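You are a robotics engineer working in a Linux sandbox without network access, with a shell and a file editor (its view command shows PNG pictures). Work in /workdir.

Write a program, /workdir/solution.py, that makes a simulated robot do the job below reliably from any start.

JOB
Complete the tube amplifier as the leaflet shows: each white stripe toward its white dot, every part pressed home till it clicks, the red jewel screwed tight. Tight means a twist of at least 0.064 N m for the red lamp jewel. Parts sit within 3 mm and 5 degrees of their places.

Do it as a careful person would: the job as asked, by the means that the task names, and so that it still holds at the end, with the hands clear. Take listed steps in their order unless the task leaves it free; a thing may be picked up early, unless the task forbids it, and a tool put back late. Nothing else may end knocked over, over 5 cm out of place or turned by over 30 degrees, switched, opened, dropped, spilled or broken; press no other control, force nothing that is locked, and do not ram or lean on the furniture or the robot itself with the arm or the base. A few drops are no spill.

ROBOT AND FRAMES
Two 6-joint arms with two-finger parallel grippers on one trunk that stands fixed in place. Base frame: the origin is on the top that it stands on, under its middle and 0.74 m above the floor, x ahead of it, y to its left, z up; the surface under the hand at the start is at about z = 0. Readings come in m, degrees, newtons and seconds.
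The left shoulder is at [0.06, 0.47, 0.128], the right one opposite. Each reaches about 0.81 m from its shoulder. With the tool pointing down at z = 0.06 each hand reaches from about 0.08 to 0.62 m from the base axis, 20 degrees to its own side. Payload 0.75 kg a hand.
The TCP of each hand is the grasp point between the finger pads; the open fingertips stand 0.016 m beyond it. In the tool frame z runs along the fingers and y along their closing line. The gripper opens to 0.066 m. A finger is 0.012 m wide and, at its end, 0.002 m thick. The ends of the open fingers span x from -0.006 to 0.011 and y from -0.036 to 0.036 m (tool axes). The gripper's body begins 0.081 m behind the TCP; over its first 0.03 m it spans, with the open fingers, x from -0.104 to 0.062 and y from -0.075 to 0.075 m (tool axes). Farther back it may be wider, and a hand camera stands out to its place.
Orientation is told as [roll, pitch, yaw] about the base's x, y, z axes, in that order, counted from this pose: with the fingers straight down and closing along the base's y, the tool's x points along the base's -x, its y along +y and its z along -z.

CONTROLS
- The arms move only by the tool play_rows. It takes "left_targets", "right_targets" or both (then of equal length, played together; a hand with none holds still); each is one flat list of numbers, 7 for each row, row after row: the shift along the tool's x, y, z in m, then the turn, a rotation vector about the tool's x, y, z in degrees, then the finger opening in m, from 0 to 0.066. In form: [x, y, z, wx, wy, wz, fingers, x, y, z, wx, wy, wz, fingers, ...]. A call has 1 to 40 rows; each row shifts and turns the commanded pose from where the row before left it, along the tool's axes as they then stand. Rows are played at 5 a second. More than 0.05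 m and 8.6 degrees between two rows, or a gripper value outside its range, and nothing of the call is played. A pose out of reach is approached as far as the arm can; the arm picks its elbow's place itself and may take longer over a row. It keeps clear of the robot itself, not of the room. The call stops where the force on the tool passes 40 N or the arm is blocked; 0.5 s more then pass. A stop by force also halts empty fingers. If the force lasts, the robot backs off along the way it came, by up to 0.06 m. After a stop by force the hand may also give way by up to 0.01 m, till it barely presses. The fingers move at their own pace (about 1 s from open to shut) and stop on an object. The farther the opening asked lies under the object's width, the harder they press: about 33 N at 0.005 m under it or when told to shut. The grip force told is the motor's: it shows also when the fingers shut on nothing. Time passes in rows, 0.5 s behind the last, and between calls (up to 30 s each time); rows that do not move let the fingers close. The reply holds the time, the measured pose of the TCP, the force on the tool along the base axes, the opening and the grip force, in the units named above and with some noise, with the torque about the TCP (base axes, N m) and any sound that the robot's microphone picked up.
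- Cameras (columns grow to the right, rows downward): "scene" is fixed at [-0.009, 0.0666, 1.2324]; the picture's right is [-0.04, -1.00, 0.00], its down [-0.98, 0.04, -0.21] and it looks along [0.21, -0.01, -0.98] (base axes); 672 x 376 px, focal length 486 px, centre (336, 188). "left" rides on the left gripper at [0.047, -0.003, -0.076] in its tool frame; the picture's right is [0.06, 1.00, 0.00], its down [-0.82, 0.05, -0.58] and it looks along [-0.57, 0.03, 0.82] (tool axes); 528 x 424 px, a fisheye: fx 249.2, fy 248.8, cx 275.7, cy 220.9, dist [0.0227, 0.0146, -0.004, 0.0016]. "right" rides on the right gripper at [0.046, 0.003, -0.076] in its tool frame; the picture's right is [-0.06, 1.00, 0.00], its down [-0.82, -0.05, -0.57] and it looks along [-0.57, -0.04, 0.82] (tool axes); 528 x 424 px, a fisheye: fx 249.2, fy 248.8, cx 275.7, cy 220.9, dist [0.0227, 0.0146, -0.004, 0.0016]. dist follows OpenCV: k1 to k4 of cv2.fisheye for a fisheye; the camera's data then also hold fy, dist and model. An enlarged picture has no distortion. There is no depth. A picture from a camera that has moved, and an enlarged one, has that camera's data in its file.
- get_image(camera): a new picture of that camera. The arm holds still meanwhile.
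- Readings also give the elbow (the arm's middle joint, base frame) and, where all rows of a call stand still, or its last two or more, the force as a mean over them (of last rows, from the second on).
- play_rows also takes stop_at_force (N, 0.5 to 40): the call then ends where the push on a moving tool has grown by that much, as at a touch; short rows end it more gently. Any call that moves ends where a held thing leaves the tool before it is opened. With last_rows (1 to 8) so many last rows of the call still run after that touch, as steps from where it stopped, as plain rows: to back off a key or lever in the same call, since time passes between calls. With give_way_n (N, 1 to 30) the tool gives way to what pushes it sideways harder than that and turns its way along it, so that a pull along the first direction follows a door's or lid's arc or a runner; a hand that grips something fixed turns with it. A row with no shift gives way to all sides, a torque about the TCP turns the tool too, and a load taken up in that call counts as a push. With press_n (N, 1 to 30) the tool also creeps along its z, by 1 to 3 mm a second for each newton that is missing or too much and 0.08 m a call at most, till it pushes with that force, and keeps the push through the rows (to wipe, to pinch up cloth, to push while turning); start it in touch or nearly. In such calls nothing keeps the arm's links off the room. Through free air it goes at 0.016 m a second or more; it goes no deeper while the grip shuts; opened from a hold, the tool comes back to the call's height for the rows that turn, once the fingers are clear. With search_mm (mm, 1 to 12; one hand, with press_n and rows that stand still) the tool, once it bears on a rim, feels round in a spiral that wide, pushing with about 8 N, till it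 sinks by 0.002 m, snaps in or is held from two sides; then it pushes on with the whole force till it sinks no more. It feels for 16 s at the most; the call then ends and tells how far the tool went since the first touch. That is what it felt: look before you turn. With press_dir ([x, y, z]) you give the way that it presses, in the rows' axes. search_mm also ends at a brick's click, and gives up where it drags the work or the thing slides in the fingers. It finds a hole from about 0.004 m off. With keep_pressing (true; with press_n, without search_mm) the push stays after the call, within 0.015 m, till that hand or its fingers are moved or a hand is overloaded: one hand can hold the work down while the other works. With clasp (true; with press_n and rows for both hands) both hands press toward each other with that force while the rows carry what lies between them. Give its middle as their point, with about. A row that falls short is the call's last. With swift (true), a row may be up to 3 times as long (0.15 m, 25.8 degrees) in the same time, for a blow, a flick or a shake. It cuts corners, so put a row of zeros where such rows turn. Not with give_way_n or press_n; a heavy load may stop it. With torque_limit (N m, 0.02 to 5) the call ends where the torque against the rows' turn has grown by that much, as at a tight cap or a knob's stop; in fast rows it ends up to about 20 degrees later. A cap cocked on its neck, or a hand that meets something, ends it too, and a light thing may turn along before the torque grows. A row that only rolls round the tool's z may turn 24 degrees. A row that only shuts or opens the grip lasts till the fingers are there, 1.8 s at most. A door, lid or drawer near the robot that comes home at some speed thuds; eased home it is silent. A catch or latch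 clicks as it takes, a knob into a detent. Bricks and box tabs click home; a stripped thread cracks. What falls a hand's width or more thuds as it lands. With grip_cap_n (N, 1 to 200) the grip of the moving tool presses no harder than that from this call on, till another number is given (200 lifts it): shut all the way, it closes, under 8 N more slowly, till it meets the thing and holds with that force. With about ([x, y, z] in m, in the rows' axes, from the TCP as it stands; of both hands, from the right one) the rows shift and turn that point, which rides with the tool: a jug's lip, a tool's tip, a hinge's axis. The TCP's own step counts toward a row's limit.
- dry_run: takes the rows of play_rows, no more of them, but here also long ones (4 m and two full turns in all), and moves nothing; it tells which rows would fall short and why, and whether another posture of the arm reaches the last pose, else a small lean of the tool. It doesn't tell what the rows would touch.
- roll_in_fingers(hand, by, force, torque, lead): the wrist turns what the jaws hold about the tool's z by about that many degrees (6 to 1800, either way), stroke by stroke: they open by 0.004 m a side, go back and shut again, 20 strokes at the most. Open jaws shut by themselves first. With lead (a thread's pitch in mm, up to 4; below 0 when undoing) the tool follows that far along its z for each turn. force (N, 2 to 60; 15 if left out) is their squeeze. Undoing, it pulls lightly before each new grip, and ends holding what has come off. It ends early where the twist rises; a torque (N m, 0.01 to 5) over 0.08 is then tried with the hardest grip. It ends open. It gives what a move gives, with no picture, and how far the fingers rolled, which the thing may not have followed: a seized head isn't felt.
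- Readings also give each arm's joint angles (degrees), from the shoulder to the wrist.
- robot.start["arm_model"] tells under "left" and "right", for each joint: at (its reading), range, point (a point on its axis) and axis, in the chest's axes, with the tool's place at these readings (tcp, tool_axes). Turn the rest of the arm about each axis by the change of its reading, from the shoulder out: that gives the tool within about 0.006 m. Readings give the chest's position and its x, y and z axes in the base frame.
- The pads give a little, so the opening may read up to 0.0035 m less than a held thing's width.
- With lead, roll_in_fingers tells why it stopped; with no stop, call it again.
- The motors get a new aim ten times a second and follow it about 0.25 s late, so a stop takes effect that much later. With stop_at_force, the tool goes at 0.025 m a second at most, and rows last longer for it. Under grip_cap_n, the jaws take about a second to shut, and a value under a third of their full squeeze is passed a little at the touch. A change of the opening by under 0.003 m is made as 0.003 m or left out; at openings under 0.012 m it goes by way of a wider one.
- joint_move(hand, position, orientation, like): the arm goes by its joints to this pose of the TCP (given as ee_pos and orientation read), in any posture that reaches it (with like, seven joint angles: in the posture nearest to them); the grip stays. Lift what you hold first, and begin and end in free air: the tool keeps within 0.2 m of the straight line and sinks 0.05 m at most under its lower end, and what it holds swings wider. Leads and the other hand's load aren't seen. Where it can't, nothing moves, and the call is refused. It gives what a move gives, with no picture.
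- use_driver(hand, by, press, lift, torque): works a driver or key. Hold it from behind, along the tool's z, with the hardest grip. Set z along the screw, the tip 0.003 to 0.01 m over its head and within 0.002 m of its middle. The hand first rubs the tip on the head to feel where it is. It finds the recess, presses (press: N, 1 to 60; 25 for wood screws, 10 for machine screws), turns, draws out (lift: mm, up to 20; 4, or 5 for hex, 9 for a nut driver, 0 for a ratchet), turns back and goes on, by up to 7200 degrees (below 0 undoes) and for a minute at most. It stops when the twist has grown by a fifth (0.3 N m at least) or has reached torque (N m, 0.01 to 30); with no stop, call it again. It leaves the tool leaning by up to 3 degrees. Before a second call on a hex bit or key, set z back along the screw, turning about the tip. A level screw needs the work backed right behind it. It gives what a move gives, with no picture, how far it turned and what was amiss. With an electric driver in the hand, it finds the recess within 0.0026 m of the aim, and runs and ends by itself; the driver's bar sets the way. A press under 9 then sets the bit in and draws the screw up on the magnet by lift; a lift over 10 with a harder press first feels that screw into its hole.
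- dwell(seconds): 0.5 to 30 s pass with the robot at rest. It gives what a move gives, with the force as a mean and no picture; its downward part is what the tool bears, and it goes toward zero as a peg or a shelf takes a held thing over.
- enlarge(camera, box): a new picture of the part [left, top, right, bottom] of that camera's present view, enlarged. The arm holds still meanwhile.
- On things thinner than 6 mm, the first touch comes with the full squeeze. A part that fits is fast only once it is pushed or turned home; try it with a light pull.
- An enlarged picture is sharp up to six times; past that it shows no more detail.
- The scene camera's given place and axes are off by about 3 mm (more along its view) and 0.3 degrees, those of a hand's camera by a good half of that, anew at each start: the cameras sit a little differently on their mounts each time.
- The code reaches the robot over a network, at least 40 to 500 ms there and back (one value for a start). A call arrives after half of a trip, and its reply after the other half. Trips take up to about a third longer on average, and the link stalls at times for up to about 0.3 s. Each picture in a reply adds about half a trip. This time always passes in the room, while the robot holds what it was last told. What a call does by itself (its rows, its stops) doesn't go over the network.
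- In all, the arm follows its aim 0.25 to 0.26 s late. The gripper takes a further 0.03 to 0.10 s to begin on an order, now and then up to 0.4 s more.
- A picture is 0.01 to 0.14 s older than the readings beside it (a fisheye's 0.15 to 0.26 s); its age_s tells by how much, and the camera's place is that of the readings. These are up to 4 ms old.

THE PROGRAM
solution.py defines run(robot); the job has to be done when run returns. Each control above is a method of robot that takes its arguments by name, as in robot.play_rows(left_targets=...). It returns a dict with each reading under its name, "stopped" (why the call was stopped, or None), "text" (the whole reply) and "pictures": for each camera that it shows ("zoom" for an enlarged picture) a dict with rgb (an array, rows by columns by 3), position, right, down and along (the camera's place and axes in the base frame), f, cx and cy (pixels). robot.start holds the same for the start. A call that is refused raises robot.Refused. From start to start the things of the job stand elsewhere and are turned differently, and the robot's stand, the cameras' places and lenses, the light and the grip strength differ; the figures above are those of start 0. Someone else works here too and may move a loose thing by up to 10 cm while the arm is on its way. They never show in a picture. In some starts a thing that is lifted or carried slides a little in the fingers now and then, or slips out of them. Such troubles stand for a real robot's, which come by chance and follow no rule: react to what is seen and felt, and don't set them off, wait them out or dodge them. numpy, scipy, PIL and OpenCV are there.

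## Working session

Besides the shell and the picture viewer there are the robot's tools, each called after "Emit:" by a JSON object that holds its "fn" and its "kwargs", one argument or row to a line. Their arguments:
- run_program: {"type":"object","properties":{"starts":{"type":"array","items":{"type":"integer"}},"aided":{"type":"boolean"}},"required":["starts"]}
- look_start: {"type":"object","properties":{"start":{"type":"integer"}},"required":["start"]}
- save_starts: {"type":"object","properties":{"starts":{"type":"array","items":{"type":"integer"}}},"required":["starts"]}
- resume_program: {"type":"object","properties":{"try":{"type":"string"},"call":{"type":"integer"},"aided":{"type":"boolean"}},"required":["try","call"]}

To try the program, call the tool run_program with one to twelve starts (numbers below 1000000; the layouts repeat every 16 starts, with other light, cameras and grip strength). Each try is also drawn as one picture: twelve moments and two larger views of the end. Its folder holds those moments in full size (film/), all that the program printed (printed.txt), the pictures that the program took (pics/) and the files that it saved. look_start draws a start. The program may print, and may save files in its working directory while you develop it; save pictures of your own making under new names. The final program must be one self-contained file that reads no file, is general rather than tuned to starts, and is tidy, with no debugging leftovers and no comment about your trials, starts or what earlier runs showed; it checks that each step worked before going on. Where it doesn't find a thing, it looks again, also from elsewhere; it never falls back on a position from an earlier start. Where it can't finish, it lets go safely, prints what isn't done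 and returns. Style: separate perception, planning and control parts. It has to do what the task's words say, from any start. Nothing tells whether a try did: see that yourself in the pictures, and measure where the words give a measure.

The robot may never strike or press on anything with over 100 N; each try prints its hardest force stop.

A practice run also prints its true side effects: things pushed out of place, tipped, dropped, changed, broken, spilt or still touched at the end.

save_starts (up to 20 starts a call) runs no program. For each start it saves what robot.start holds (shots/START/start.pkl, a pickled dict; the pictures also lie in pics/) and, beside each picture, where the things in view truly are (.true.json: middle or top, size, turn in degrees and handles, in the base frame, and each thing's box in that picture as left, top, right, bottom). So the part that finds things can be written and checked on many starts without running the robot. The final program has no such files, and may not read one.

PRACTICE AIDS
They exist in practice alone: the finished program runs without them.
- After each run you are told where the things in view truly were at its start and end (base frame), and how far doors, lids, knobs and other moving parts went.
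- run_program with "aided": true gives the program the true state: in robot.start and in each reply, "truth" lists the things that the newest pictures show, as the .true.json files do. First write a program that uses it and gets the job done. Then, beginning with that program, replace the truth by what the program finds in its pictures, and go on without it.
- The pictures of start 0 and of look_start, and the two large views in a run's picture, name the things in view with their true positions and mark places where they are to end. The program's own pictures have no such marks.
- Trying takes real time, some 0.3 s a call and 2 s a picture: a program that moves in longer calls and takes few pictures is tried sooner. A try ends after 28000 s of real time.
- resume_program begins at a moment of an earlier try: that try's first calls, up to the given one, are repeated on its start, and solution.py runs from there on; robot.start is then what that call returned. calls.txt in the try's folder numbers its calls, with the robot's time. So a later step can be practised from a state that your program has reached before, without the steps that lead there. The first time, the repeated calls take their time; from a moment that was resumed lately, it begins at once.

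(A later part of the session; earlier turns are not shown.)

```bash
cd /workdir && cat src/s6_plan.py
```

```text
# ======================================================================================
# Planning
# ======================================================================================

TABLE = Solid.box((-0.6, 0.6), (-1.0, 1.0), (-0.2, 0.0))
# Furniture may stand beside the table and behind it.
BEYOND_TABLE = [Solid.box(xs, ys, (0.0, 1.0)) for xs, ys in
                (((-0.2, 0.6), (0.705, 1.0)), ((-0.2, 0.6), (-1.0, -0.705)), ((0.4, 0.6), (-1.0, 1.0)))]
# Parts may lie anywhere without having been seen, so the hands travel above this slab.
CLUTTER = Solid.box((-0.6, 0.6), (-1.0, 1.0), (-0.2, 0.035))
TRAVEL_GAP, HEADROOM, APPROACH, HOVER, DRAG_LENGTH = 0.02, 0.5, 0.06, 0.012, 0.025
JOINT_LEVERS = rad(np.array([0.45, 0.45, 0.35, 0.15, 0.2, 0.08]))
LOOK_TURN = rot_y(rad(10))
REGRASP_COST, TURNS, FROM_ABOVE = 1.5, 36, rad(52)
HANDOVER_ZONE = np.array([[-0.24, -0.16, 0.08], [-0.1, 0.16, 0.2]])


@dataclass
class Scene:
    """What is known to stand where. `letdowns` are sightings of parts that could not be picked up."""
    fixed: list
    obstacles: list = field(default_factory=list)
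    loose: list = field(default_factory=list)
    seated: dict = field(default_factory=dict)
    letdowns: list = field(default_factory=list)

    def parts(self):
        return self.loose + list(self.seated.values())

    def on_deck(self):
        return CHASSIS + [solid for part in self.seated.values() for solid in part.solids()]

    def in_the_way(self, seat):
        """The loose parts that stand in or beside a seat."""
        column = Solid.turned_on_lathe([(0, seat.kind.radius), (0.15, seat.kind.radius)]).moved(seat.pose)
        return [part for part in self.loose if column.distance(part.axis()).min() < part.kind.radius + 0.008]

    def neighbours(self, parts):
        """The other loose parts that lie close beside any of these."""
        return [other for other in self.loose if other not in parts
                and any(length(other.axis()[:, None] - part.axis()).min() < 0.055 for part in parts)]

    def solids(self, without=None, tight=False):
        """The obstacles' bodies err on the large side; `tight` takes that margin off."""
        parts = [part for part in self.parts() if part is not without]
        return (self.fixed + [solid.shrunk(0.009 * tight) for solid in self.obstacles]
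                + [solid for part in parts for solid in part.solids()])


@dataclass
class Move:
    """A planned tool pose for an arm, with the fingers' opening on the way there."""
    arm: object
    pose: np.ndarray
    opening: float
    cost: float


def joint_distance(a, b):
    """Roughly how far the arm sweeps between two sets of joint angles."""
    return length((a - b) * JOINT_LEVERS)


def cheapest(costs, surcharge, chunk=60):
    """The index and the total of the lowest cost, where surcharge(indices) is dear to work out."""
    order, best, best_cost = np.argsort(costs), None, np.inf
    order = order[np.isfinite(costs[order])]
    for first in range(0, len(order), chunk):
        batch = order[first:first + chunk]
        if costs[batch[0]] >= best_cost - 0.1 - 0.01 * first / chunk:
            break
        totals = costs[batch] + surcharge(batch)
        if totals.min() < best_cost:
            best, best_cost = batch[np.argmin(totals)], totals.min()
    return best, best_cost


def crowding(gaps, least, ample):
    """The cost of coming near to things: nothing from an ample gap on, endless under the least."""
    return np.where(gaps < least, np.inf, 3 * np.clip((ample - gaps) / (ample - least), 0, None) ** 2)


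def strain(kin, poses):
    """The cost of nearness to the arm's limits, for each row of poses that are gone through."""
    return crowding(kin.room(kin.joints_for(poses)).min(-1), 0.0, 12.0) / 3


def grasps(heights, tilts, depths):
    """Tool poses in a part's frame. The pads meet its axis at a height, a depth beyond the TCP; the
    tool is tilted from the part's top and turned round it. Returns the poses, heights, tilts, depths."""
    height, tilt, depth, turn = grid(heights, tilts, depths, np.arange(TURNS) * 2 * np.pi / TURNS).T
    rotation = rot_z(turn) @ rot_y(tilt) @ TOOL_DOWN
    pads = turned(rotation, PAD + UP * depth[:, None])
    return frame(rotation, UP * height[:, None] - pads), height, tilt, depth


def grasp_tilt(grip):
    """The angle between the tool and the direction in which the held part goes in."""
    return np.arccos(np.clip(-grip[..., 2, 2], -1, 1))


def open_for(kind, spare=0.014):
    return round(float(kind.width + spare), 3)


def astride(kind):
    """The opening at which the fingertips bear on a part's top."""
    return round(0.6 * kind.width, 3)


def random_turns(rng, count):
    return Rotation.from_quat(rng.normal(size=(count, 4))).as_matrix()


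class Planner:
    """Chooses grasps, places and paths. It moves nothing."""

    def __init__(self, scene, arms):
        self.scene, self.arms, self.rng = scene, arms, np.random.default_rng(0)
        self.failed_moves = []

    def other(self, arm):
        return self.arms[1 - self.arms.index(arm)]

    def between_arms(self):
        return np.mean([arm.kin.true_shoulder for arm in self.arms], 0) * Y_AXIS

    def surroundings(self, arm, without=None):
        return self.scene.solids(without) + self.other(arm).solids()

    @staticmethod
    def gaps(arm, poses, balls, solids):
        """For each row of poses: how near the arm comes to the solids."""
        joints = arm.kin.joints_for(poses)
        return arm_gaps(arm.kin, joints.reshape(-1, 6), balls, solids).reshape(joints.shape[:-1]).min(-1)

    @staticmethod
    def joint_travel(arm, poses):
        return joint_distance(arm.kin.joints_for(poses), arm.joints())

    def bad_memories(self, arm, poses):
        """The cost of being like a move that has failed."""
        gaps = [pose_gap(poses, move.pose) for move in self.failed_moves if move.arm is arm]
        return sum(3 * np.exp(-(shift / 0.03) ** 2 - (turn / rad(30)) ** 2) for shift, turn in gaps)

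    def can_stand(self, arm, pose):
        return (arm.kin.room(arm.kin.joints_for(pose)) > 0
                and self.gaps(arm, pose[None, None], arm.balls(), self.surroundings(arm))[0] > 0.01)

    # ---- paths

    def path(self, arm, goal):
        """Joint angles that lead to the goal with room to spare, or None."""
        start, balls = arm.joints(), arm.balls()
        solids = self.surroundings(arm) + [CLUTTER]
        ends = np.stack([start, goal])
        end_gaps = np.stack([arm_gaps(arm.kin, ends, balls, solids[:-1]), arm_gaps(arm.kin, ends, balls, solids[-1:])])

        def clear(joints):
            from_ends = joint_distance(joints[:, None], ends)
            needed = np.minimum(end_gaps[:, None] - 0.002 + 0.12 * from_ends, TRAVEL_GAP).min(-1)
            return ((arm_gaps(arm.kin, joints, balls, solids[:-1]) > needed[0])
                    & (arm_gaps(arm.kin, joints, balls, solids[-1:]) > needed[1]))

        def passable(a, b):
            return clear(np.linspace(a, b, int(joint_distance(a, b) / 0.015) + 3)[1:-1]).all()

        def usable(nodes):
            places = place(arm.kin.true_pose(nodes))
            over_table = within(TABLE_AREA, places) & (places[:, 2] < HEADROOM)
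            return nodes[over_table & (arm.kin.room(nodes) > 0) & clear(nodes)]

        if passable(start, goal):
            return [goal]
        for spread in (12, 30, 6, 50, 20):
            nodes = usable(self.stepping_stones(arm.kin, start, goal, spread))
            route = shortest_route(np.r_[ends, nodes[:70]], passable)
            if route:
                return route
        return shortest_route(np.array([*ends, *self.winding_way(ends, usable, passable)]), passable)

    def stepping_stones(self, kin, start, goal, spread):
        """Joint angles that a path might pass: lifted or drawn back from the ends, and scattered between them."""
        poses = kin.true_pose(np.linspace(start, goal, 5))
        lifted = [shifted(poses, UP * rise) for rise in (0.03, 0.07, 0.12, 0.18)]
        lifted += [backed_off(poses[::4], distance) for distance in (0.04, 0.1)]
        scattered = self.rng.normal(start + (goal - start) * self.rng.uniform(-0.1, 1.1, (150, 1)), spread)
        return np.r_[kin.joints_for(np.concatenate(lifted)), [PARKED], scattered]

    def winding_way(self, ends, usable, passable):
        """Joint angles that lead out of a cramped place: from both ends, trees of short legs are grown
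        till they meet. A tree is a list of branches, and a branch a list of joint angles."""
        def nearest(tree, joints):
            return min(tree, key=lambda branch: joint_distance(branch[-1], joints))

        growing, other = [[ends[0]]], [[ends[1]]]
        for _ in range(600):
            picks = [growing[k] for k in self.rng.integers(len(growing), size=3)]
            tip = max(picks, key=lambda branch: joint_distance(branch[0], branch[-1]))[-1]
            for joints in usable(self.rng.normal(tip, 0.04 / JOINT_LEVERS, (20, 6)))[:1]:
                near, far = nearest(growing, joints), nearest(other, joints)
                if passable(near[-1], joints):
                    growing.append([*near, joints])
                    if passable(joints, far[-1]):
                        return [*near[1:], joints, *far[1:]]
            growing, other = other, growing
        return []

    # ---- looking

    def watch(self, arm, part, count=12000):
        """A move from which the arm's camera sees a part at the other hand from the white dots' side."""
        holder = self.other(arm)
        points = transform(part.pose, np.linspace(0, part.kind.height, 5)[:, None] * UP)
        low, high = [-rad(85), rad(5), 0.17, -np.pi], [rad(85), rad(55), 0.36, np.pi]
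        azimuth, rise, distance, roll = self.rng.uniform(low, high, (count, 4)).T
        directions = np.cos(rise)[:, None] * level_directions(np.pi + azimuth) + np.sin(rise)[:, None] * UP
        eyes = part.middle + directions * distance[:, None]
        rotation = axes_from(-directions, UP) @ rot_z(roll) @ LOOK_TURN
        poses = frame(rotation, eyes - rotation @ place(arm.kin.mount))
        costs = ((azimuth / rad(45)) ** 2 + ((rise - rad(22)) / rad(22)) ** 2 + 10 * (distance - 0.17)
                 + 3 * (angle_between(directions, holder.eye() - part.middle) < rad(35))
                 + 0.6 * self.joint_travel(arm, poses) + strain(arm.kin, poses[:, None]) / 2)
        sweep = Solid.turned_on_lathe([(-0.24, 0.13), (-0.07, 0.13)]).moved(holder.pose())
        solids, balls = self.surroundings(arm) + [sweep, CLUTTER], hand_balls(WIDE_OPEN)
        blinds = [solid for solid in self.scene.solids(part) if solid.distance(points).min() > 0]
        blinds += holder.solids(loaded=False)[2:]

        def surcharge(batch):
            extra = crowding(self.gaps(arm, poses[batch, None], balls, solids), 0.012, 0.025)
            for k in np.flatnonzero(np.isfinite(extra)):
                extra[k] += 5 * np.mean(hidden(solids_between(blinds, points, eyes[batch[k]]), points, eyes[batch[k]]))
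            return extra

        best, cost = cheapest(costs, surcharge, chunk=30)
        return None if best is None else Move(arm, poses[best], WIDE_OPEN, cost)

    # ---- seating

    def seating_costs(self, arm, seat, poses):
        """The cost of seating a part for each of the tool's poses with the part at home."""
        stages = np.stack([poses, shifted(poses, UP * (seat.entry + HOVER)), backed_off(poses, 0.045)], 1)
        tilt = np.arccos(np.clip(-pointing(poses)[:, 2], -1, 1))
        costs = strain(arm.kin, stages) + (tilt / rad(6 if seat.kind is JEWEL else 16)) ** 2
        usable = np.isfinite(costs) & (tilt < rad(48))
        costs[~usable] = np.inf
        if usable.any():
            gaps = self.gaps(arm, stages[usable], hand_balls(open_for(seat.kind, 0.01)), self.scene.solids())
            costs[usable] += crowding(gaps, 0.0005, 0.008) / (3 if seat.kind.short else 1)
        return costs

    def seating(self, arm, seat):
        """The move that takes the held part home, or None if this grasp will not do. While the stripe
        has not been found, the side that was seen least is turned to the other hand's camera."""
        part = arm.held
        rolls = ROLLS[:1] if part.stripe_seen else ROLLS[::5]
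        poses = seat.pose @ inverse(arm.grip @ frame(rot_z(rolls)))
        costs = self.seating_costs(arm, seat, poses)
        travel = self.joint_travel(arm, poses) + 0.3 * pose_gap(poses, arm.pose())[1]
        if part.kind.stripe is not None and not part.stripe_seen:
            x, y, _ = transform(inverse(seat.pose), self.other(arm).eye())
            aside = round(np.arctan2(y, x) / ROLLS[1]) if np.hypot(x, y) < 0.37 else 0
            unseen = np.roll(ndimage.uniform_filter1d(part.unseen, len(ROLLS) // 5, mode="wrap"), -aside)[::5]
            travel += 6 * (1 - unseen / unseen.max())
            costs[(unseen < 0.4 * unseen.max()) & (rolls > 0)] = np.inf
        best = np.argmin(costs + travel)
        return Move(arm, poses[best], arm.opening, costs[best]) if np.isfinite(costs[best]) else None

    @lru_cache(4)
    def grasp_options(self, seat, roll_known):
        """For each arm: grasps of the part and what it costs to get it home from each."""
        kind = seat.kind
        (low, high), depths = kind.holds, np.array([9.5] if kind.short else [3, 7, 10, 12.5]) * MM
        final, _, final_tilt, _ = grasps([high], rad(np.arange(-40, 41, 8)), depths[:1])
        final_costs = {}
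        for arm in self.arms:
            costs = self.seating_costs(arm, seat, seat.pose @ final).reshape(-1, TURNS)
            costs = np.minimum(ndimage.maximum_filter1d(costs, 3, mode="wrap"), costs + 1.5)
            if kind.stripe is None:
                costs[:] = costs.min(1, keepdims=True)
            elif not roll_known:
                costs[:] = np.minimum(costs, costs.min(1, keepdims=True) + 3 * REGRASP_COST).mean(1, keepdims=True)
            final_costs[arm] = costs.ravel()
        options = {}
        for arm in self.arms:
            own, others = final_costs[arm].min(), final_costs[self.other(arm)].min()
            if kind.short:
                tilts = rad(np.r_[45, 50, 75:181:15])
                poses, _, tilt, _ = grasps([high], np.r_[tilts, -tilts], depths)
                set_down = min(own, others) + REGRASP_COST + (tilt / rad(30)) ** 2
                handed_on = (min(others, own + REGRASP_COST) + REGRASP_COST + 1
                             + ((np.abs(tilt) - rad(140)) / rad(70)) ** 2)
                least = rad(130 if kind is JEWEL else 70)
                costs = np.where(np.abs(tilt) < FROM_ABOVE, set_down, np.where(np.abs(tilt) > least, handed_on, np.inf))
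            else:
                tilts = rad(np.arange(45, 136, 15))
                poses, height, tilt, depth = grasps(np.linspace(low, high, 5), np.r_[tilts, -tilts], depths)
                share = (height - low) / (high - low)
                from_low = (others + REGRASP_COST + 3 * np.abs(share - 0.25) + 0.4 * (tilt < 0)
                            + ((np.abs(tilt) - rad(100)) / rad(50)) ** 2)
                from_high = own + 2 * REGRASP_COST + 2 * (1 - share) + ((np.abs(tilt) - rad(80)) / rad(60)) ** 2
                costs = np.minimum(np.where(share < 0.6, from_low, np.inf), np.where(share > 0.6, from_high, np.inf))
                costs += ((depth - depths[0]) / 0.008) ** 2
            stood_up = min(own, others) + REGRASP_COST + (final_tilt / rad(30)) ** 2 if kind.stands else np.inf
            options[arm] = np.r_[final, poses], np.r_[np.minimum(final_costs[arm], stood_up), costs]
        return options

    def top_press(self, seat):
        """The move that sets a hand's fingertips on the top of a part in its seat, or None."""
        poses = seat.pose @ grasps([seat.kind.height], rad([-16, -8, 0, 8, 16]), [FINGER_TIP])[0]
        moves = []
        for arm in self.arms:
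            costs = self.seating_costs(arm, seat, poses) + self.joint_travel(arm, poses)
            moves.append(Move(arm, poses[np.argmin(costs)], astride(seat.kind), costs.min()))
        return min((move for move in moves if np.isfinite(move.cost)), key=lambda move: move.cost, default=None)

    def stroke(self, seat):
        """An arm and the tool poses with which it turns a seated part clockwise, as far as there is room."""
        tilts = rad(np.arange(-24, 25, 4))
        poses = seat.pose @ grasps(seat.kind.holds[:1] + 2.5 * MM, tilts, [10 * MM])[0]
        solids, balls = self.scene.solids(self.scene.seated[seat]), hand_balls(open_for(seat.kind, 0.01))
        options = []
        for arm in self.arms:
            gaps = self.gaps(arm, poses[:, None], balls, solids)
            costs = strain(arm.kin, poses[:, None]) + crowding(gaps, 0.001, 0.008)
            costs = costs.reshape(-1, TURNS) + (tilts[:, None] / rad(20)) ** 2 + 3 * pose_gap(arm.pose(), seat.pose)[0]
            for count in (9, 7, 5):
                worst = ndimage.maximum_filter1d(costs, count, mode="wrap") + 9 / count
                row, middle = np.unravel_index(np.argmin(worst), worst.shape)
                turns = (middle + count // 2 - np.arange(count)) % TURNS
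                options.append((worst[row, middle], arm, poses[row * TURNS + turns]))
        cost, arm, poses = min(options, key=lambda option: option[0])
        return (arm, poses) if np.isfinite(cost) else None

    # ---- picking up and putting down

    def pick(self, arm, part, seat, tight=False):
        """The best move to take a loose part for a seat, or None. In a tight place the fingers may
        brush things, and any grasp will do, as the part can be set down elsewhere."""
        poses, costs = self.grasp_options(seat, part.roll_known)[arm]
        poses, costs = part.pose @ poses, np.minimum(costs, 5 * REGRASP_COST) if tight else costs
        steep = (pointing(poses)[:, 2] < -0.45) & np.isfinite(costs)
        poses, costs = poses[steep], costs[steep]
        stages = np.stack([shifted(poses, 0.02 * UP), *(backed_off(poses, k * APPROACH / 2) for k in range(3))], 1)
        costs = costs + strain(arm.kin, stages) + (np.arccos(-pointing(poses)[:, 2].clip(-1, 1)) / rad(45)) ** 2
        shift, turn = pose_gap(stages[:, 3], arm.pose())
        costs += 0.5 * np.minimum(turn / rad(20) + shift / 0.03, 1) + self.bad_memories(arm, poses)
        solids, least, best_move = self.scene.solids(part, tight), -0.002 if tight else 0.0005, None
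        for spare, penalty in ((0.016, 0.0), (0.007, 0.7)):
            opening = open_for(part.kind, spare)
            best, cost = cheapest(costs + penalty, lambda batch: crowding(
                self.gaps(arm, stages[batch, 1:], hand_balls(opening), solids), least, 0.005) / 2)
            if best is not None and (best_move is None or cost < best_move.cost):
                best_move = Move(arm, poses[best], opening, cost)
        return best_move

    def drag(self, part, count=3000):
        """A move that sets the fingertips on a loose part, with the level shift that gives the part the
        most room; or None."""
        solids, opening = self.scene.solids(part, tight=True), astride(part.kind)
        body, shifts = part_balls(part.kind, part.pose), circle((0, 0, 0), DRAG_LENGTH, 16)[0]
        walls = [solid for solid in solids if solid.high[2] > ground_height(part.middle) + 0.003]
        rooms = gap_to_solids(body[:, :3] + shifts[:, None], body[:, 3], walls)
        shift, top = shifts[np.argmax(rooms)], max(solid.high[2] for solid in part.solids())
        rotation = axes_from(self.rng.normal(-UP, 0.25, (count, 3)), self.rng.normal(size=(count, 3)))
        poses = frame(rotation, [*part.middle[:2], top - 0.1 * part.kind.width] - rotation @ (PAD + UP * FINGER_TIP))
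        stages = np.stack([shifted(poses, way + rise * UP) for way in (0, shift) for rise in (0, 0.03)], 1)
        costs = length(rotation[:, 2, :2] / [0.5, 0.2]) ** 2 + 4 * (pointing(part.pose) @ rotation)[:, 1] ** 2
        moves = []
        for arm in self.arms:
            best, cost = cheapest(costs + strain(arm.kin, stages), lambda batch: crowding(
                self.gaps(arm, stages[batch], hand_balls(opening), solids), -0.001, 0.005))
            if best is not None and rooms.max() > 0:
                moves.append(Move(arm, poses[best], opening, cost))
        return (min(moves, key=lambda move: move.cost), shift) if moves else None

    def put_down(self, arm, count=6000):
        """A move that sets the held part on a free spot between the arms, or None. It is stood up if it
        can stand, and else laid down. Where the grasp does not allow that, it is let go at a slant."""
        kind, rng = arm.held.kind, self.rng
        spots = rng.uniform([-0.27, -0.42, 0], [0.08, 0.42, 0], (count, 3))
        spots[:, 2] = ground_height(spots)
        rim = spots[:, None] + circle((0, 0, 0), kind.height / 2 + 0.025, 8)[0]
        flat = np.all(ground_height(rim) == spots[:, 2:], 1) & (spots[:, 2] < DECK)
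        upright = kind.stands & (rng.random(count) < 0.8)
        slant = np.where(upright, kind.short * rng.uniform(0, rad(16), count), rad(50) * rng.uniform(-1, 1, count) ** 3)
        toward_tool = np.arctan2(-arm.grip[2, 1], -arm.grip[2, 0])
        rolls = -toward_tool + rng.normal(0, 0.25 / max(np.sin(grasp_tilt(arm.grip)), 0.1), count)
        turns = rot_y(-slant - ~upright * np.pi / 2) @ rot_z(rolls)
        lowest = (turns[:, 2] @ np.concatenate([solid.corners for solid in kind.solids]).T).min(1)
        rests = frame(turns, -turned(turns, kind.middle) * [1, 1, 0] - np.outer(lowest, UP))
        poses = frame(rot_z(rng.uniform(0, 2 * np.pi, count)), spots) @ rests @ inverse(arm.grip)
        stages = np.stack([poses, shifted(poses, 0.03 * UP), backed_off(poses, APPROACH)], 1)
        solids, opening = self.scene.solids(), open_for(kind)
        room = gap_to_solids(spots[:, None] + 0.01 * UP, kind.height / 2,
                             [solid for solid in solids if solid.high[2] > BOARD_TOP], enough=0.07)
        costs = (np.where(flat, 5 * ~upright + (slant / rad(12)) ** 2, np.inf) + strain(arm.kin, stages)
                 + np.arccos(-pointing(poses)[:, 2].clip(-1, 1)) ** 2 + crowding(room, 0.015, 0.07)
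                 + 8 * length(spots - self.between_arms() - [-0.2, 0, 0]))
        best, cost = cheapest(costs, lambda batch: crowding(
            self.gaps(arm, stages[batch], hand_balls(opening), solids), -0.001, 0.004) / 3)
        return None if best is None else Move(arm, poses[best], opening, cost)

    # ---- handing over

    def handover(self, giver, seat):
        """Moves for the giver and the taker that bring both hands to the held part, or None."""
        taker, kind = self.other(giver), giver.held.kind
        options = self.grasp_options(seat, giver.held.roll_known)[taker]
        opening, closed = open_for(kind), open_for(kind, 0)
        if kind.stands and grasp_tilt(giver.grip) < (FROM_ABOVE + rad(8) if kind.short else rad(30)):
            return None
        finite = np.flatnonzero(np.isfinite(options[1]) & (grasp_tilt(options[0]) < (FROM_ABOVE if kind.short else 4)))
        if not len(finite):
            return None
        finite = finite[np.argsort(options[1][finite] + self.rng.uniform(0, 0.2, len(finite)))][:900]
        meetings, balls = giver.grip @ options[0][finite], hand_balls(opening)
        gaps = [gap_to_solids(transform(backed_off(relative, back), balls[:, :3]), balls[:, 3], hand_solids(closed))
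                for relative in (meetings, inverse(meetings)) for back in (0, 0.025, 0.05)]
        costs = options[1][finite] + crowding(np.min(gaps, 0), 0.002, 0.012)
        chosen = np.argsort(costs)[:60:3]
        meetings, costs = meetings[chosen], costs[chosen]

        middle = self.between_arms()
        gives = frame(random_turns(self.rng, 3000), middle + self.rng.uniform(*HANDOVER_ZONE, (3000, 3)))
        gives = np.r_[gives, [giver.pose()]]
        give_stages = np.stack([gives, backed_off(gives, 0.05)], 1)
        travel = self.joint_travel(giver, gives)
        give_costs = (strain(giver.kin, give_stages) + 6 * place(gives)[:, 2] + 0.4 * travel + 0.3 * (travel > 0.01)
                      + 2 * length((place(gives) - middle - HANDOVER_ZONE.mean(0))[:, :2])
                      + crowding(-pointing(gives)[:, 2], -0.4, 0.5) / 2)
        usable = np.argsort(give_costs)[:500]
        give_stages, give_costs = give_stages[usable], give_costs[usable]
        takes = (give_stages[:, None, 0] @ meetings).reshape(-1, 4, 4)
        take_stages = np.stack([takes, backed_off(takes, APPROACH)], 1)
        costs = ((give_costs[:, None] + costs).ravel() + strain(taker.kin, take_stages)
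                 + crowding(-pointing(takes)[:, 2], -0.4, 0.5) / 2)
        solids = self.scene.solids() + [CLUTTER]

        def surcharge(batch):
            mine = give_stages[batch // len(meetings)]
            gaps = np.minimum(self.gaps(giver, mine, np.r_[balls, giver.cargo()], solids),
                              self.gaps(taker, take_stages[batch], balls, solids))
            return crowding(np.minimum(gaps, links_gap(giver.kin, mine[:, 0], taker.kin, takes[batch])), 0.012, 0.025)

        best, cost = cheapest(costs, surcharge)
        if best is None:
            return None
        return (Move(giver, give_stages[best // len(meetings), 0], giver.opening, cost),
                Move(taker, takes[best], opening, cost))


def links_gap(kin, poses, other_kin, other_poses):
    """How near each arm's forearm comes to the other arm's forearm and hand."""
    chains = [k.true_chain(k.joints_for(p)) for k, p in ((kin, poses), (other_kin, other_poses))]
    gaps, radii = [], np.r_[[FOREARM_RADIUS] * 7, 0.06, 0.09, 0.06, 0.03]
    for (elbow, wrist, _), (far_elbow, far_wrist, far_tool) in (chains, chains[::-1]):
        along = np.stack([*np.linspace(far_elbow, far_wrist, 6), *np.linspace(far_wrist, place(far_tool), 5)], 1)
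        gaps.append(gap_to_link(along, radii, elbow, wrist, FOREARM_RADIUS))
    return np.minimum(*gaps)


def solids_between(solids, points, eye):
    """Those of the solids that may stand between the eye and the points."""
    low, high = np.minimum(points.min(0), eye) - 0.005, np.maximum(points.max(0), eye) + 0.005
    return [solid for solid in solids if np.all(solid.low < high) and np.all(solid.high > low)]


def shortest_route(nodes, passable):
    """The shortest way from the first node to the second; its legs are tested only when needed."""
    distances = joint_distance(nodes[:, None], nodes) + 0.05
    tested = set()
    for _ in range(150):
        before = dijkstra(distances, indices=0, return_predecessors=True)[1]
        if before[1] < 0:
            break
        route = [1]
        while route[0]:
            route.insert(0, before[route[0]])
        for a, b in zip(route, route[1:]):
            if (a, b) not in tested and not passable(nodes[a], nodes[b]):
                distances[a, b] = distances[b, a] = np.inf
                break
            tested.add((a, b))
        else:
            return list(nodes[route[1:]])
    return None
```

```bash
cd /workdir && cat src/s9_steps.py
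```

```text
# ======================================================================================
# Control: the steps of the assembly
# ======================================================================================

ATTEMPTS, PECKS, GOOD_SEATING, POOR_SEATING = 14, 7, 3.0, 5.0
HARDEST_PUSH, STROKES, STALLS, SCREWING_GRIP, FULL_GRIP = 36, 36, 4, 20, 200


class Assembler:
    """Takes the parts home one by one, and checks each step."""

    def __init__(self, cell, observer):
        self.cell, self.observer, self.scene, self.planner = cell, observer, cell.scene, cell.planner
        self.heard, self.done, self.lost_at, self.searches = cell.heard, set(), None, 0

    def left_to_do(self):
        return [seat for seat in SEATS if seat not in self.done]

    def seat_for(self, part):
        return next(seat for seat in self.left_to_do() + SEATS if seat.kind is part.kind)

    def holder(self):
        return next((arm for arm in self.cell.arms if arm.held), None)

    def clicked(self):
        """Whether more has snapped in than popped out in this attempt."""
        return self.heard["snap"] > self.heard["pop"]

    def came_loose(self):
        return self.heard["pop"] > 0 and not self.clicked()

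    def assemble(self):
        """Fill the seats in their order, starting over where a step fails."""
        attempts = Counter()
        while self.left_to_do():
            seat = self.left_to_do()[0]
            attempts[seat] += 1
            if attempts[seat] > ATTEMPTS:
                raise Failed(f"{seat.name}: given up after {ATTEMPTS} attempts")
            self.heard.clear()
            try:
                self.prepare(seat, attempts[seat])
                if not self.heard["pop"]:
                    self.fill(seat)
            except (Failed, self.cell.robot.Refused) as error:
                print(f"{seat.name}: {error}")
                if isinstance(error, Lost):
                    self.lost_at = error.place
            if seat.kind is SHIELD and self.came_loose():
                self.free_tube_under(seat)

    def prepare(self, seat, attempt):
        """Look for what was lost, and clear the hands and the seat of what does not belong there. When
        attempts keep failing, look all over the table, look for the chassis anew, or give up the grasp."""
        if self.lost_at is not None:
            area, self.lost_at = area_round(self.lost_at, 0.14), None
            self.observer.survey(area if attempt % 2 == 0 else TABLE_AREA)
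        if attempt % 3 == 0:
            self.observer.follow_chassis(next(arm for arm in self.cell.arms if not arm.held))
        needed = None if seat in self.scene.seated else seat.kind
        holder = self.holder()
        if holder and (holder.held.kind is not needed or self.scene.in_the_way(seat) or attempt % 5 == 0):
            self.put_down(holder)
        for part in self.scene.in_the_way(seat):
            arm = self.take(self.seat_for(part), [part])
            if part.kind is not needed or self.scene.in_the_way(seat):
                self.put_down(arm)

    def fill(self, seat):
        if seat not in self.scene.seated:
            self.insert(self.regrasp_for(self.holder() or self.take(seat), seat), seat)
        if seat.kind is JEWEL:
            self.screw_tight(seat)
        elif not self.clicked():
            self.press_on_top(seat)
        self.done.add(seat)

    def unseat(self, seat):
        """Count the seat's part as a loose one again."""
        self.scene.loose.append(replace(self.scene.seated.pop(seat), score=1.0, lift=seat.entry + HOVER))
        self.done.discard(seat)

    def free_tube_under(self, seat):
        """A shield has pried its tube loose. So it must come off, and the tube must be pressed home again."""
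        self.done -= {tube for tube in SEATS if tube.kind is SMALL_TUBE and pose_gap(tube.pose, seat.pose)[0] < 0.01}
        if seat in self.scene.seated:
            self.unseat(seat)

    def clear_hands(self):
        """Set down what is still held, and take both arms away from the work."""
        for arm in self.cell.arms:
            for _ in range(3):
                with suppress(Failed, self.cell.robot.Refused):
                    if arm.held:
                        self.put_down(arm)
                    self.cell.park(arm)

    # ---- picking up

    def choose(self, seat, parts):
        """The move to take the one of the parts that suits the seat best, and that part; or None."""
        for tight in (False, True):
            moves = [(self.planner.pick(arm, part, seat, tight), part) for part in parts for arm in self.cell.arms]
            rated = [(move.cost + 3 * part.count_in(self.scene.letdowns) - 10 * min(part.score, SURE_SCORE), move, part)
                     for move, part in moves if move]
            if rated:
                return min(rated, key=lambda item: item[0])[1:]
        return None

    def get_at(self, parts):
        """Set aside a neighbour that may keep the hands from the parts. Or else, by turns, look over the
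        table anew and drag a part into the open."""
        for part in self.scene.neighbours(parts):
            if self.choose(self.seat_for(part), [part]):
                self.put_down(self.take(self.seat_for(part), [part]))
                return
        self.searches += 1
        if self.searches % 2 or not any(map(self.drag_clear, parts)):
            self.observer.survey(swing=(12, -12, 6, -6, 0)[self.searches % 5])

    def drag_clear(self, part):
        """Pull a part away from what it lies against, and look where it then is. Tells whether there was room."""
        plan = self.planner.drag(part)
        if plan:
            move, shift = plan
            self.touch_down(move, 0.1 * part.kind.width)
            move.arm.wipe(shift)
            move.arm.glide(shifted(move.pose, shift + 0.03 * UP), free=False)
            self.observer.survey(area_round(part.middle, 0.1))
        return bool(plan)

    def touch_down(self, move, proud):
        """Lower the fingertips onto a part whose top may stand so much proud of the move's pose."""
        self.cell.make_way(move.arm, move.pose)
        move.arm.set_fingers(move.opening)
        self.cell.travel(move.arm, shifted(move.pose, (proud + 0.02) * UP))
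        move.arm.poise(shifted(move.pose, (proud + 0.006) * UP), 3)
        move.arm.sink(move.pose)

    def take(self, seat, parts=None):
        """Pick up a loose part for the seat and return the arm that holds it."""
        parts = parts or [part for part in self.scene.loose if part.kind is seat.kind]
        choice = self.choose(seat, parts)
        if choice is None:
            self.get_at(parts)
            raise Failed(f"no {seat.kind.name} was seen where a hand can take it")
        move, part = choice
        try:
            move = self.approach(move, part, seat)
            self.close_on(move.arm, part, move.pose)
        except Failed:
            self.scene.letdowns.append(copy(part))
            self.planner.failed_moves.append(move)
            raise
        self.scene.loose.remove(part)
        self.lift(move.arm, part.lift)
        if part.lift < APPROACH:
            move.arm.glide(backed_off(move.pose, APPROACH))
        return move.arm

    def approach(self, move, part, seat):
        """Go to a loose part and look at it from close by. Returns the move as it then should be."""
        arm = move.arm
        for _ in range(2):
            self.cell.make_way(arm, move.pose, backed_off(move.pose, APPROACH))
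            arm.set_fingers(move.opening)
            self.cell.travel(arm, backed_off(move.pose, APPROACH))
            if not self.observer.confirm(arm, part):
                raise Lost(f"the {part.kind.name} is not where it was seen", part.middle)
            move = self.planner.pick(arm, part, seat) or self.planner.pick(arm, part, seat, tight=True) or move
            shift, turn = pose_gap(backed_off(move.pose, APPROACH), arm.pose())
            if shift < 0.02 and turn < rad(16):
                break
        else:
            self.cell.travel(arm, backed_off(move.pose, APPROACH))
        arm.set_fingers(move.opening)
        return move

    @staticmethod
    def close_on(arm, part, pose):
        """Slide the open fingers round a part and shut them."""
        arm.glide(backed_off(pose, 0.035))
        arm.settle(backed_off(pose, 0.035), 1.5 * MM, 2)
        arm.glide(backed_off(pose, 0.003), 0.008, free=False)
        if arm.miss(backed_off(pose, 0.003)) < 6 * MM and not arm.bears():
            arm.glide(pose, free=False)
            arm.settle(pose, 3 * MM)
        opening = arm.opening
        if arm.bears():
            arm.relax(opening)
        if arm.miss(pose) < 4.5 * MM:
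            arm.set_fingers(0.0)
            if arm.grips(part.kind):
                arm.hold(part)
                arm.grip = centred_in_fingers(part.kind, arm.grip)
                return
        arm.set_fingers(opening)
        arm.glide(backed_off(pose, APPROACH))
        raise Lost(f"the fingers did not get round the {part.kind.name}", part.middle)

    def lift(self, arm, height):
        """Raise the held part straight up. What sticks is pulled harder and harder, and at last let go."""
        start = arm.pose()
        arm.glide(shifted(start, 0.009 * UP), free=False)
        for _ in range(14):
            if arm.height_over(start) > 0.003:
                arm.glide(shifted(start, UP * max(height, 0.012)), 0.007, free=False)
                return
            if arm.push() < -HARDEST_PUSH or arm.lean(-3, arm.pose())["stopped"]:
                break
        arm.relax(open_for(arm.held.kind, 0.01))
        self.scene.loose.append(self.let_go(arm, arm.opening, APPROACH))
        raise Failed("the part does not come free")

    # ---- changing the grasp

    def regrasp_for(self, arm, seat):
        """Pass the part on or set it down till a hand holds it so that it can go home."""
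        for _ in range(5):
            move = self.planner.seating(arm, seat)
            if move and move.cost < GOOD_SEATING:
                return arm
            moves = self.planner.handover(arm, seat)
            if move and move.cost < (moves[0].cost if moves else POOR_SEATING):
                return arm
            if moves:
                arm = self.hand_over(*moves)
            else:
                self.put_down(arm)
                arm = self.take(seat)
        raise Failed(f"no way was found to hold the {seat.kind.name} for its seat")

    def hand_over(self, give, take):
        """Pass the held part to the other hand. Returns the arm that then holds it."""
        giver, taker = give.arm, take.arm
        grasp = inverse(give.pose @ giver.grip) @ take.pose
        self.cell.make_way(giver, give.pose)
        self.cell.travel(giver, give.pose)
        taker.set_fingers(take.opening)
        before = giver.carried().pose
        self.cell.travel(taker, backed_off(before @ grasp, APPROACH))
        seen = self.observer.measure_held(giver)
        if pointing(seen) @ pointing(before) < 0.9:
            return giver
        unrolled = frame(axes_from(pointing(seen), axes(before)[:, 0]), place(seen))
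        try:
            self.close_on(taker, replace(giver.held, pose=seen), unrolled @ grasp)
        except Lost as error:
            raise Failed(error) from error
        self.let_go(giver, open_for(giver.held.kind), APPROACH)
        self.observer.measure_held(taker)
        return taker

    def put_down(self, arm):
        move = self.planner.put_down(arm)
        if move is None:
            raise Failed(f"there is no free place for the {arm.held.kind.name}")
        self.cell.make_way(arm, move.pose)
        self.cell.travel(arm, shifted(move.pose, 0.03 * UP))
        arm.glide(shifted(move.pose, -0.001 * UP), 0.006, free=False)
        self.scene.loose.append(replace(arm.carried(), lift=Part.lift))
        self.let_go(arm, move.opening, APPROACH)

    @staticmethod
    def let_go(arm, opening, distance):
        part, arm.held = arm.carried(), None
        arm.set_fingers(opening)
        arm.glide(backed_off(arm.pose(), distance), 0.008, free=False)
        return part

    # ---- seating

    def watch(self, arm, part):
        """Bring the other hand's camera to where it sees the part at this arm's fingers."""
        spotter = self.cell.other(arm)
        view = self.planner.watch(spotter, part)
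        if view is None:
            raise Failed("the other hand cannot get a view of the seat")
        spotter.set_fingers(WIDE_OPEN)
        self.cell.travel(spotter, view.pose)

    def line_up(self, arm, seat):
        """Hold the part over its seat, upright and with the stripe toward the dot. Tells whether the
        grasp allows that."""
        part, watched = arm.held, False
        for _ in range(8):
            move = self.planner.seating(arm, seat)
            if move is None:
                return False
            arm.carried().roll_to(arm.pose() @ inverse(move.pose) @ seat.pose)
            arm.hold(part)
            hover = shifted(move.pose, UP * (seat.entry + HOVER))
            if arm.miss(hover) > 0.01:
                if not watched:
                    self.cell.make_way(arm, hover)
                self.cell.travel(arm, hover)
            arm.settle(hover, 1.5 * MM, 2)
            if not watched or self.cell.parked(self.cell.other(arm)):
                self.watch(arm, arm.carried())
                watched = True
            before = arm.grip
            self.observer.measure_held(arm)
            shift, turn = pose_gap(before, arm.grip)
            if (part.stripe_seen or part.kind.stripe is None) and shift < 4 * MM and turn < rad(12):
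                return True
        raise Failed(f"the stripe of the {part.kind.name} was not found")

    def insert(self, arm, seat):
        """Take the held part home and let go of it. If it does not go in, it is drawn out again."""
        if not self.line_up(arm, seat):
            arm = self.regrasp_for(arm, seat)
            if not self.line_up(arm, seat):
                raise Failed(f"the {seat.kind.name} cannot go home in this grasp")
        home, opening = seat.pose @ inverse(arm.grip), open_for(seat.kind, 0.01)
        try:
            self.feel_in(arm, seat, home)
            self.press(arm, seat.push, home)
            if self.came_loose() or not (self.clicked() or seat.kind.stands):
                raise Failed(f"the {seat.kind.name} did not click home")
        except Failed:
            if arm.held:
                arm.relax(0.0)
                self.lift(arm, seat.entry + HOVER - arm.height_over(home))
            raise
        fall = max(arm.height_over(home) - 0.004, 0.0)
        part = self.scene.seated[seat] = replace(arm.carried(), pose=shifted(arm.carried().pose, -fall * UP))
        if seat.push:
            arm.relax(0.0 if seat.kind.short else opening)
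        self.let_go(arm, opening, 0.045 + fall)
        self.check(arm, seat)
        if self.came_loose():
            raise Failed(f"the {part.kind.name} came loose again")

    def feel_in(self, arm, seat, home):
        """Lower the part gently till it rests deep in its seat. Where it is caught higher up, it is
        raised and tried again a little to the side."""
        for peck in range(PECKS):
            aim = shifted(home, seat.play * np.sqrt(max(peck - 1, 0) / (PECKS - 2)) * level_directions(2.4 * peck))
            arm.poise(shifted(aim, UP * (seat.entry + 0.004)), 8)
            arm.sink(aim)
            if arm.height_over(aim) < seat.deep or self.heard["pop"]:
                return
        raise Failed(f"the {seat.kind.name} did not go into its seat")

    def press(self, arm, limit, home):
        """Bear down harder and harder till something is heard, the push is at its limit or the grip slips."""
        last = arm.pose()
        for _ in range(14):
            if self.heard or arm.push() > limit - 1 or arm.height_over(home) < -0.004:
                break
            since, last = last, arm.pose()
            if arm.lean(np.clip(0.8 * (limit - arm.push()), 2, 4), since)["stopped"]:
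                break

    def press_on_top(self, seat):
        """Press a part that stands in its seat home with the fingertips."""
        move = self.planner.top_press(seat)
        if move is None:
            raise Failed(f"there is no room to press the {seat.kind.name}")
        arm, proud = move.arm, place(self.scene.seated[seat].pose)[2] - place(seat.pose)[2]
        self.touch_down(move, proud)
        if arm.height_over(move.pose) < proud + 0.003:
            self.press(arm, HARDEST_PUSH, move.pose)
        arm.glide(shifted(move.pose, 0.03 * UP), free=False)
        if not self.heard["snap"]:
            self.unseat(seat)
        if not self.clicked():
            raise Failed(f"the {seat.kind.name} did not click home")

    def check(self, arm, seat):
        """See that the part that was just let go stands in its seat, with its stripe toward the dot."""
        part, leeway = self.scene.seated[seat], 3 * MM if self.clicked() else min(seat.deep, 9 * MM)
        for _ in range(2):
            score = self.observer.measure_at_rest(part, arm)
            if not part.stripe_seen:
                part.roll_to(seat.pose)
            shift, turn = pose_gap(part.pose, seat.pose)
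            if score > 0.25 and shift < leeway and turn < rad(6 if seat.kind is JEWEL else 4):
                return
        self.unseat(seat)
        raise Failed(f"the {part.kind.name} does not sit right")

    # ---- screwing

    def screw_tight(self, seat):
        """Turn the jewel stroke by stroke till it is down and stands up to the twist several times running."""
        plan = self.planner.stroke(seat)
        if plan is None:
            raise Failed("there is no room to turn the jewel")
        (arm, poses), opening = plan, open_for(seat.kind, 0.01)
        self.cell.make_way(arm, *poses)
        arm.set_fingers(opening)
        self.cell.travel(arm, backed_off(poses[0], 0.03))
        arm.limit_grip(SCREWING_GRIP)
        try:
            stalls = 0
            for _ in range(STROKES):
                stalls = stalls + 1 if self.stroke(arm, seat, poses, opening) else 0
                if stalls == STALLS:
                    break
        finally:
            arm.set_fingers(opening)
            arm.limit_grip(FULL_GRIP)
            arm.glide(backed_off(arm.pose(), 0.045), 0.008, free=False)
        jewel = self.scene.seated[seat]
        jewel.pose = seat.pose
        self.watch(arm, jewel)
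        self.observer.measure_at_rest(jewel, arm)
        if stalls < STALLS or place(jewel.pose)[2] > place(seat.pose)[2] + 1.5 * MM:
            raise Failed("the jewel is not tight yet")

    @staticmethod
    def stroke(arm, seat, poses, opening):
        """Grip, turn and let go. Tells whether the twist stopped the turn."""
        if arm.adrift:
            arm.anchor()
        arm.glide(poses[0], 0.008, free=False)
        arm.settle(poses[0], 1.5 * MM, 2)
        arm.set_fingers(0.0)
        if not arm.grips(seat.kind):
            raise Failed(f"the fingers did not get round the {seat.kind.name}")
        reply = arm.follow(arm.kin.joints_for(poses[1:]), free=False, torque_limit=2 * JEWEL_TWIST)
        arm.set_fingers(opening)
        return "torque" in (reply["stopped"] or "")


def run(robot):
    cell = Cell(robot)
    observer = Observer(cell)
    assembler = Assembler(cell, observer)
    try:
        for arm in cell.arms:
            observer.calibrate(arm)
        observer.first_survey()
        assembler.assemble()
    except (Failed, robot.Refused) as error:
        print(error)
    assembler.clear_hands()
    missing = [seat.name for seat in assembler.left_to_do()]
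    print("Not done: " + ", ".join(missing) if missing else "The amplifier is complete.")
```

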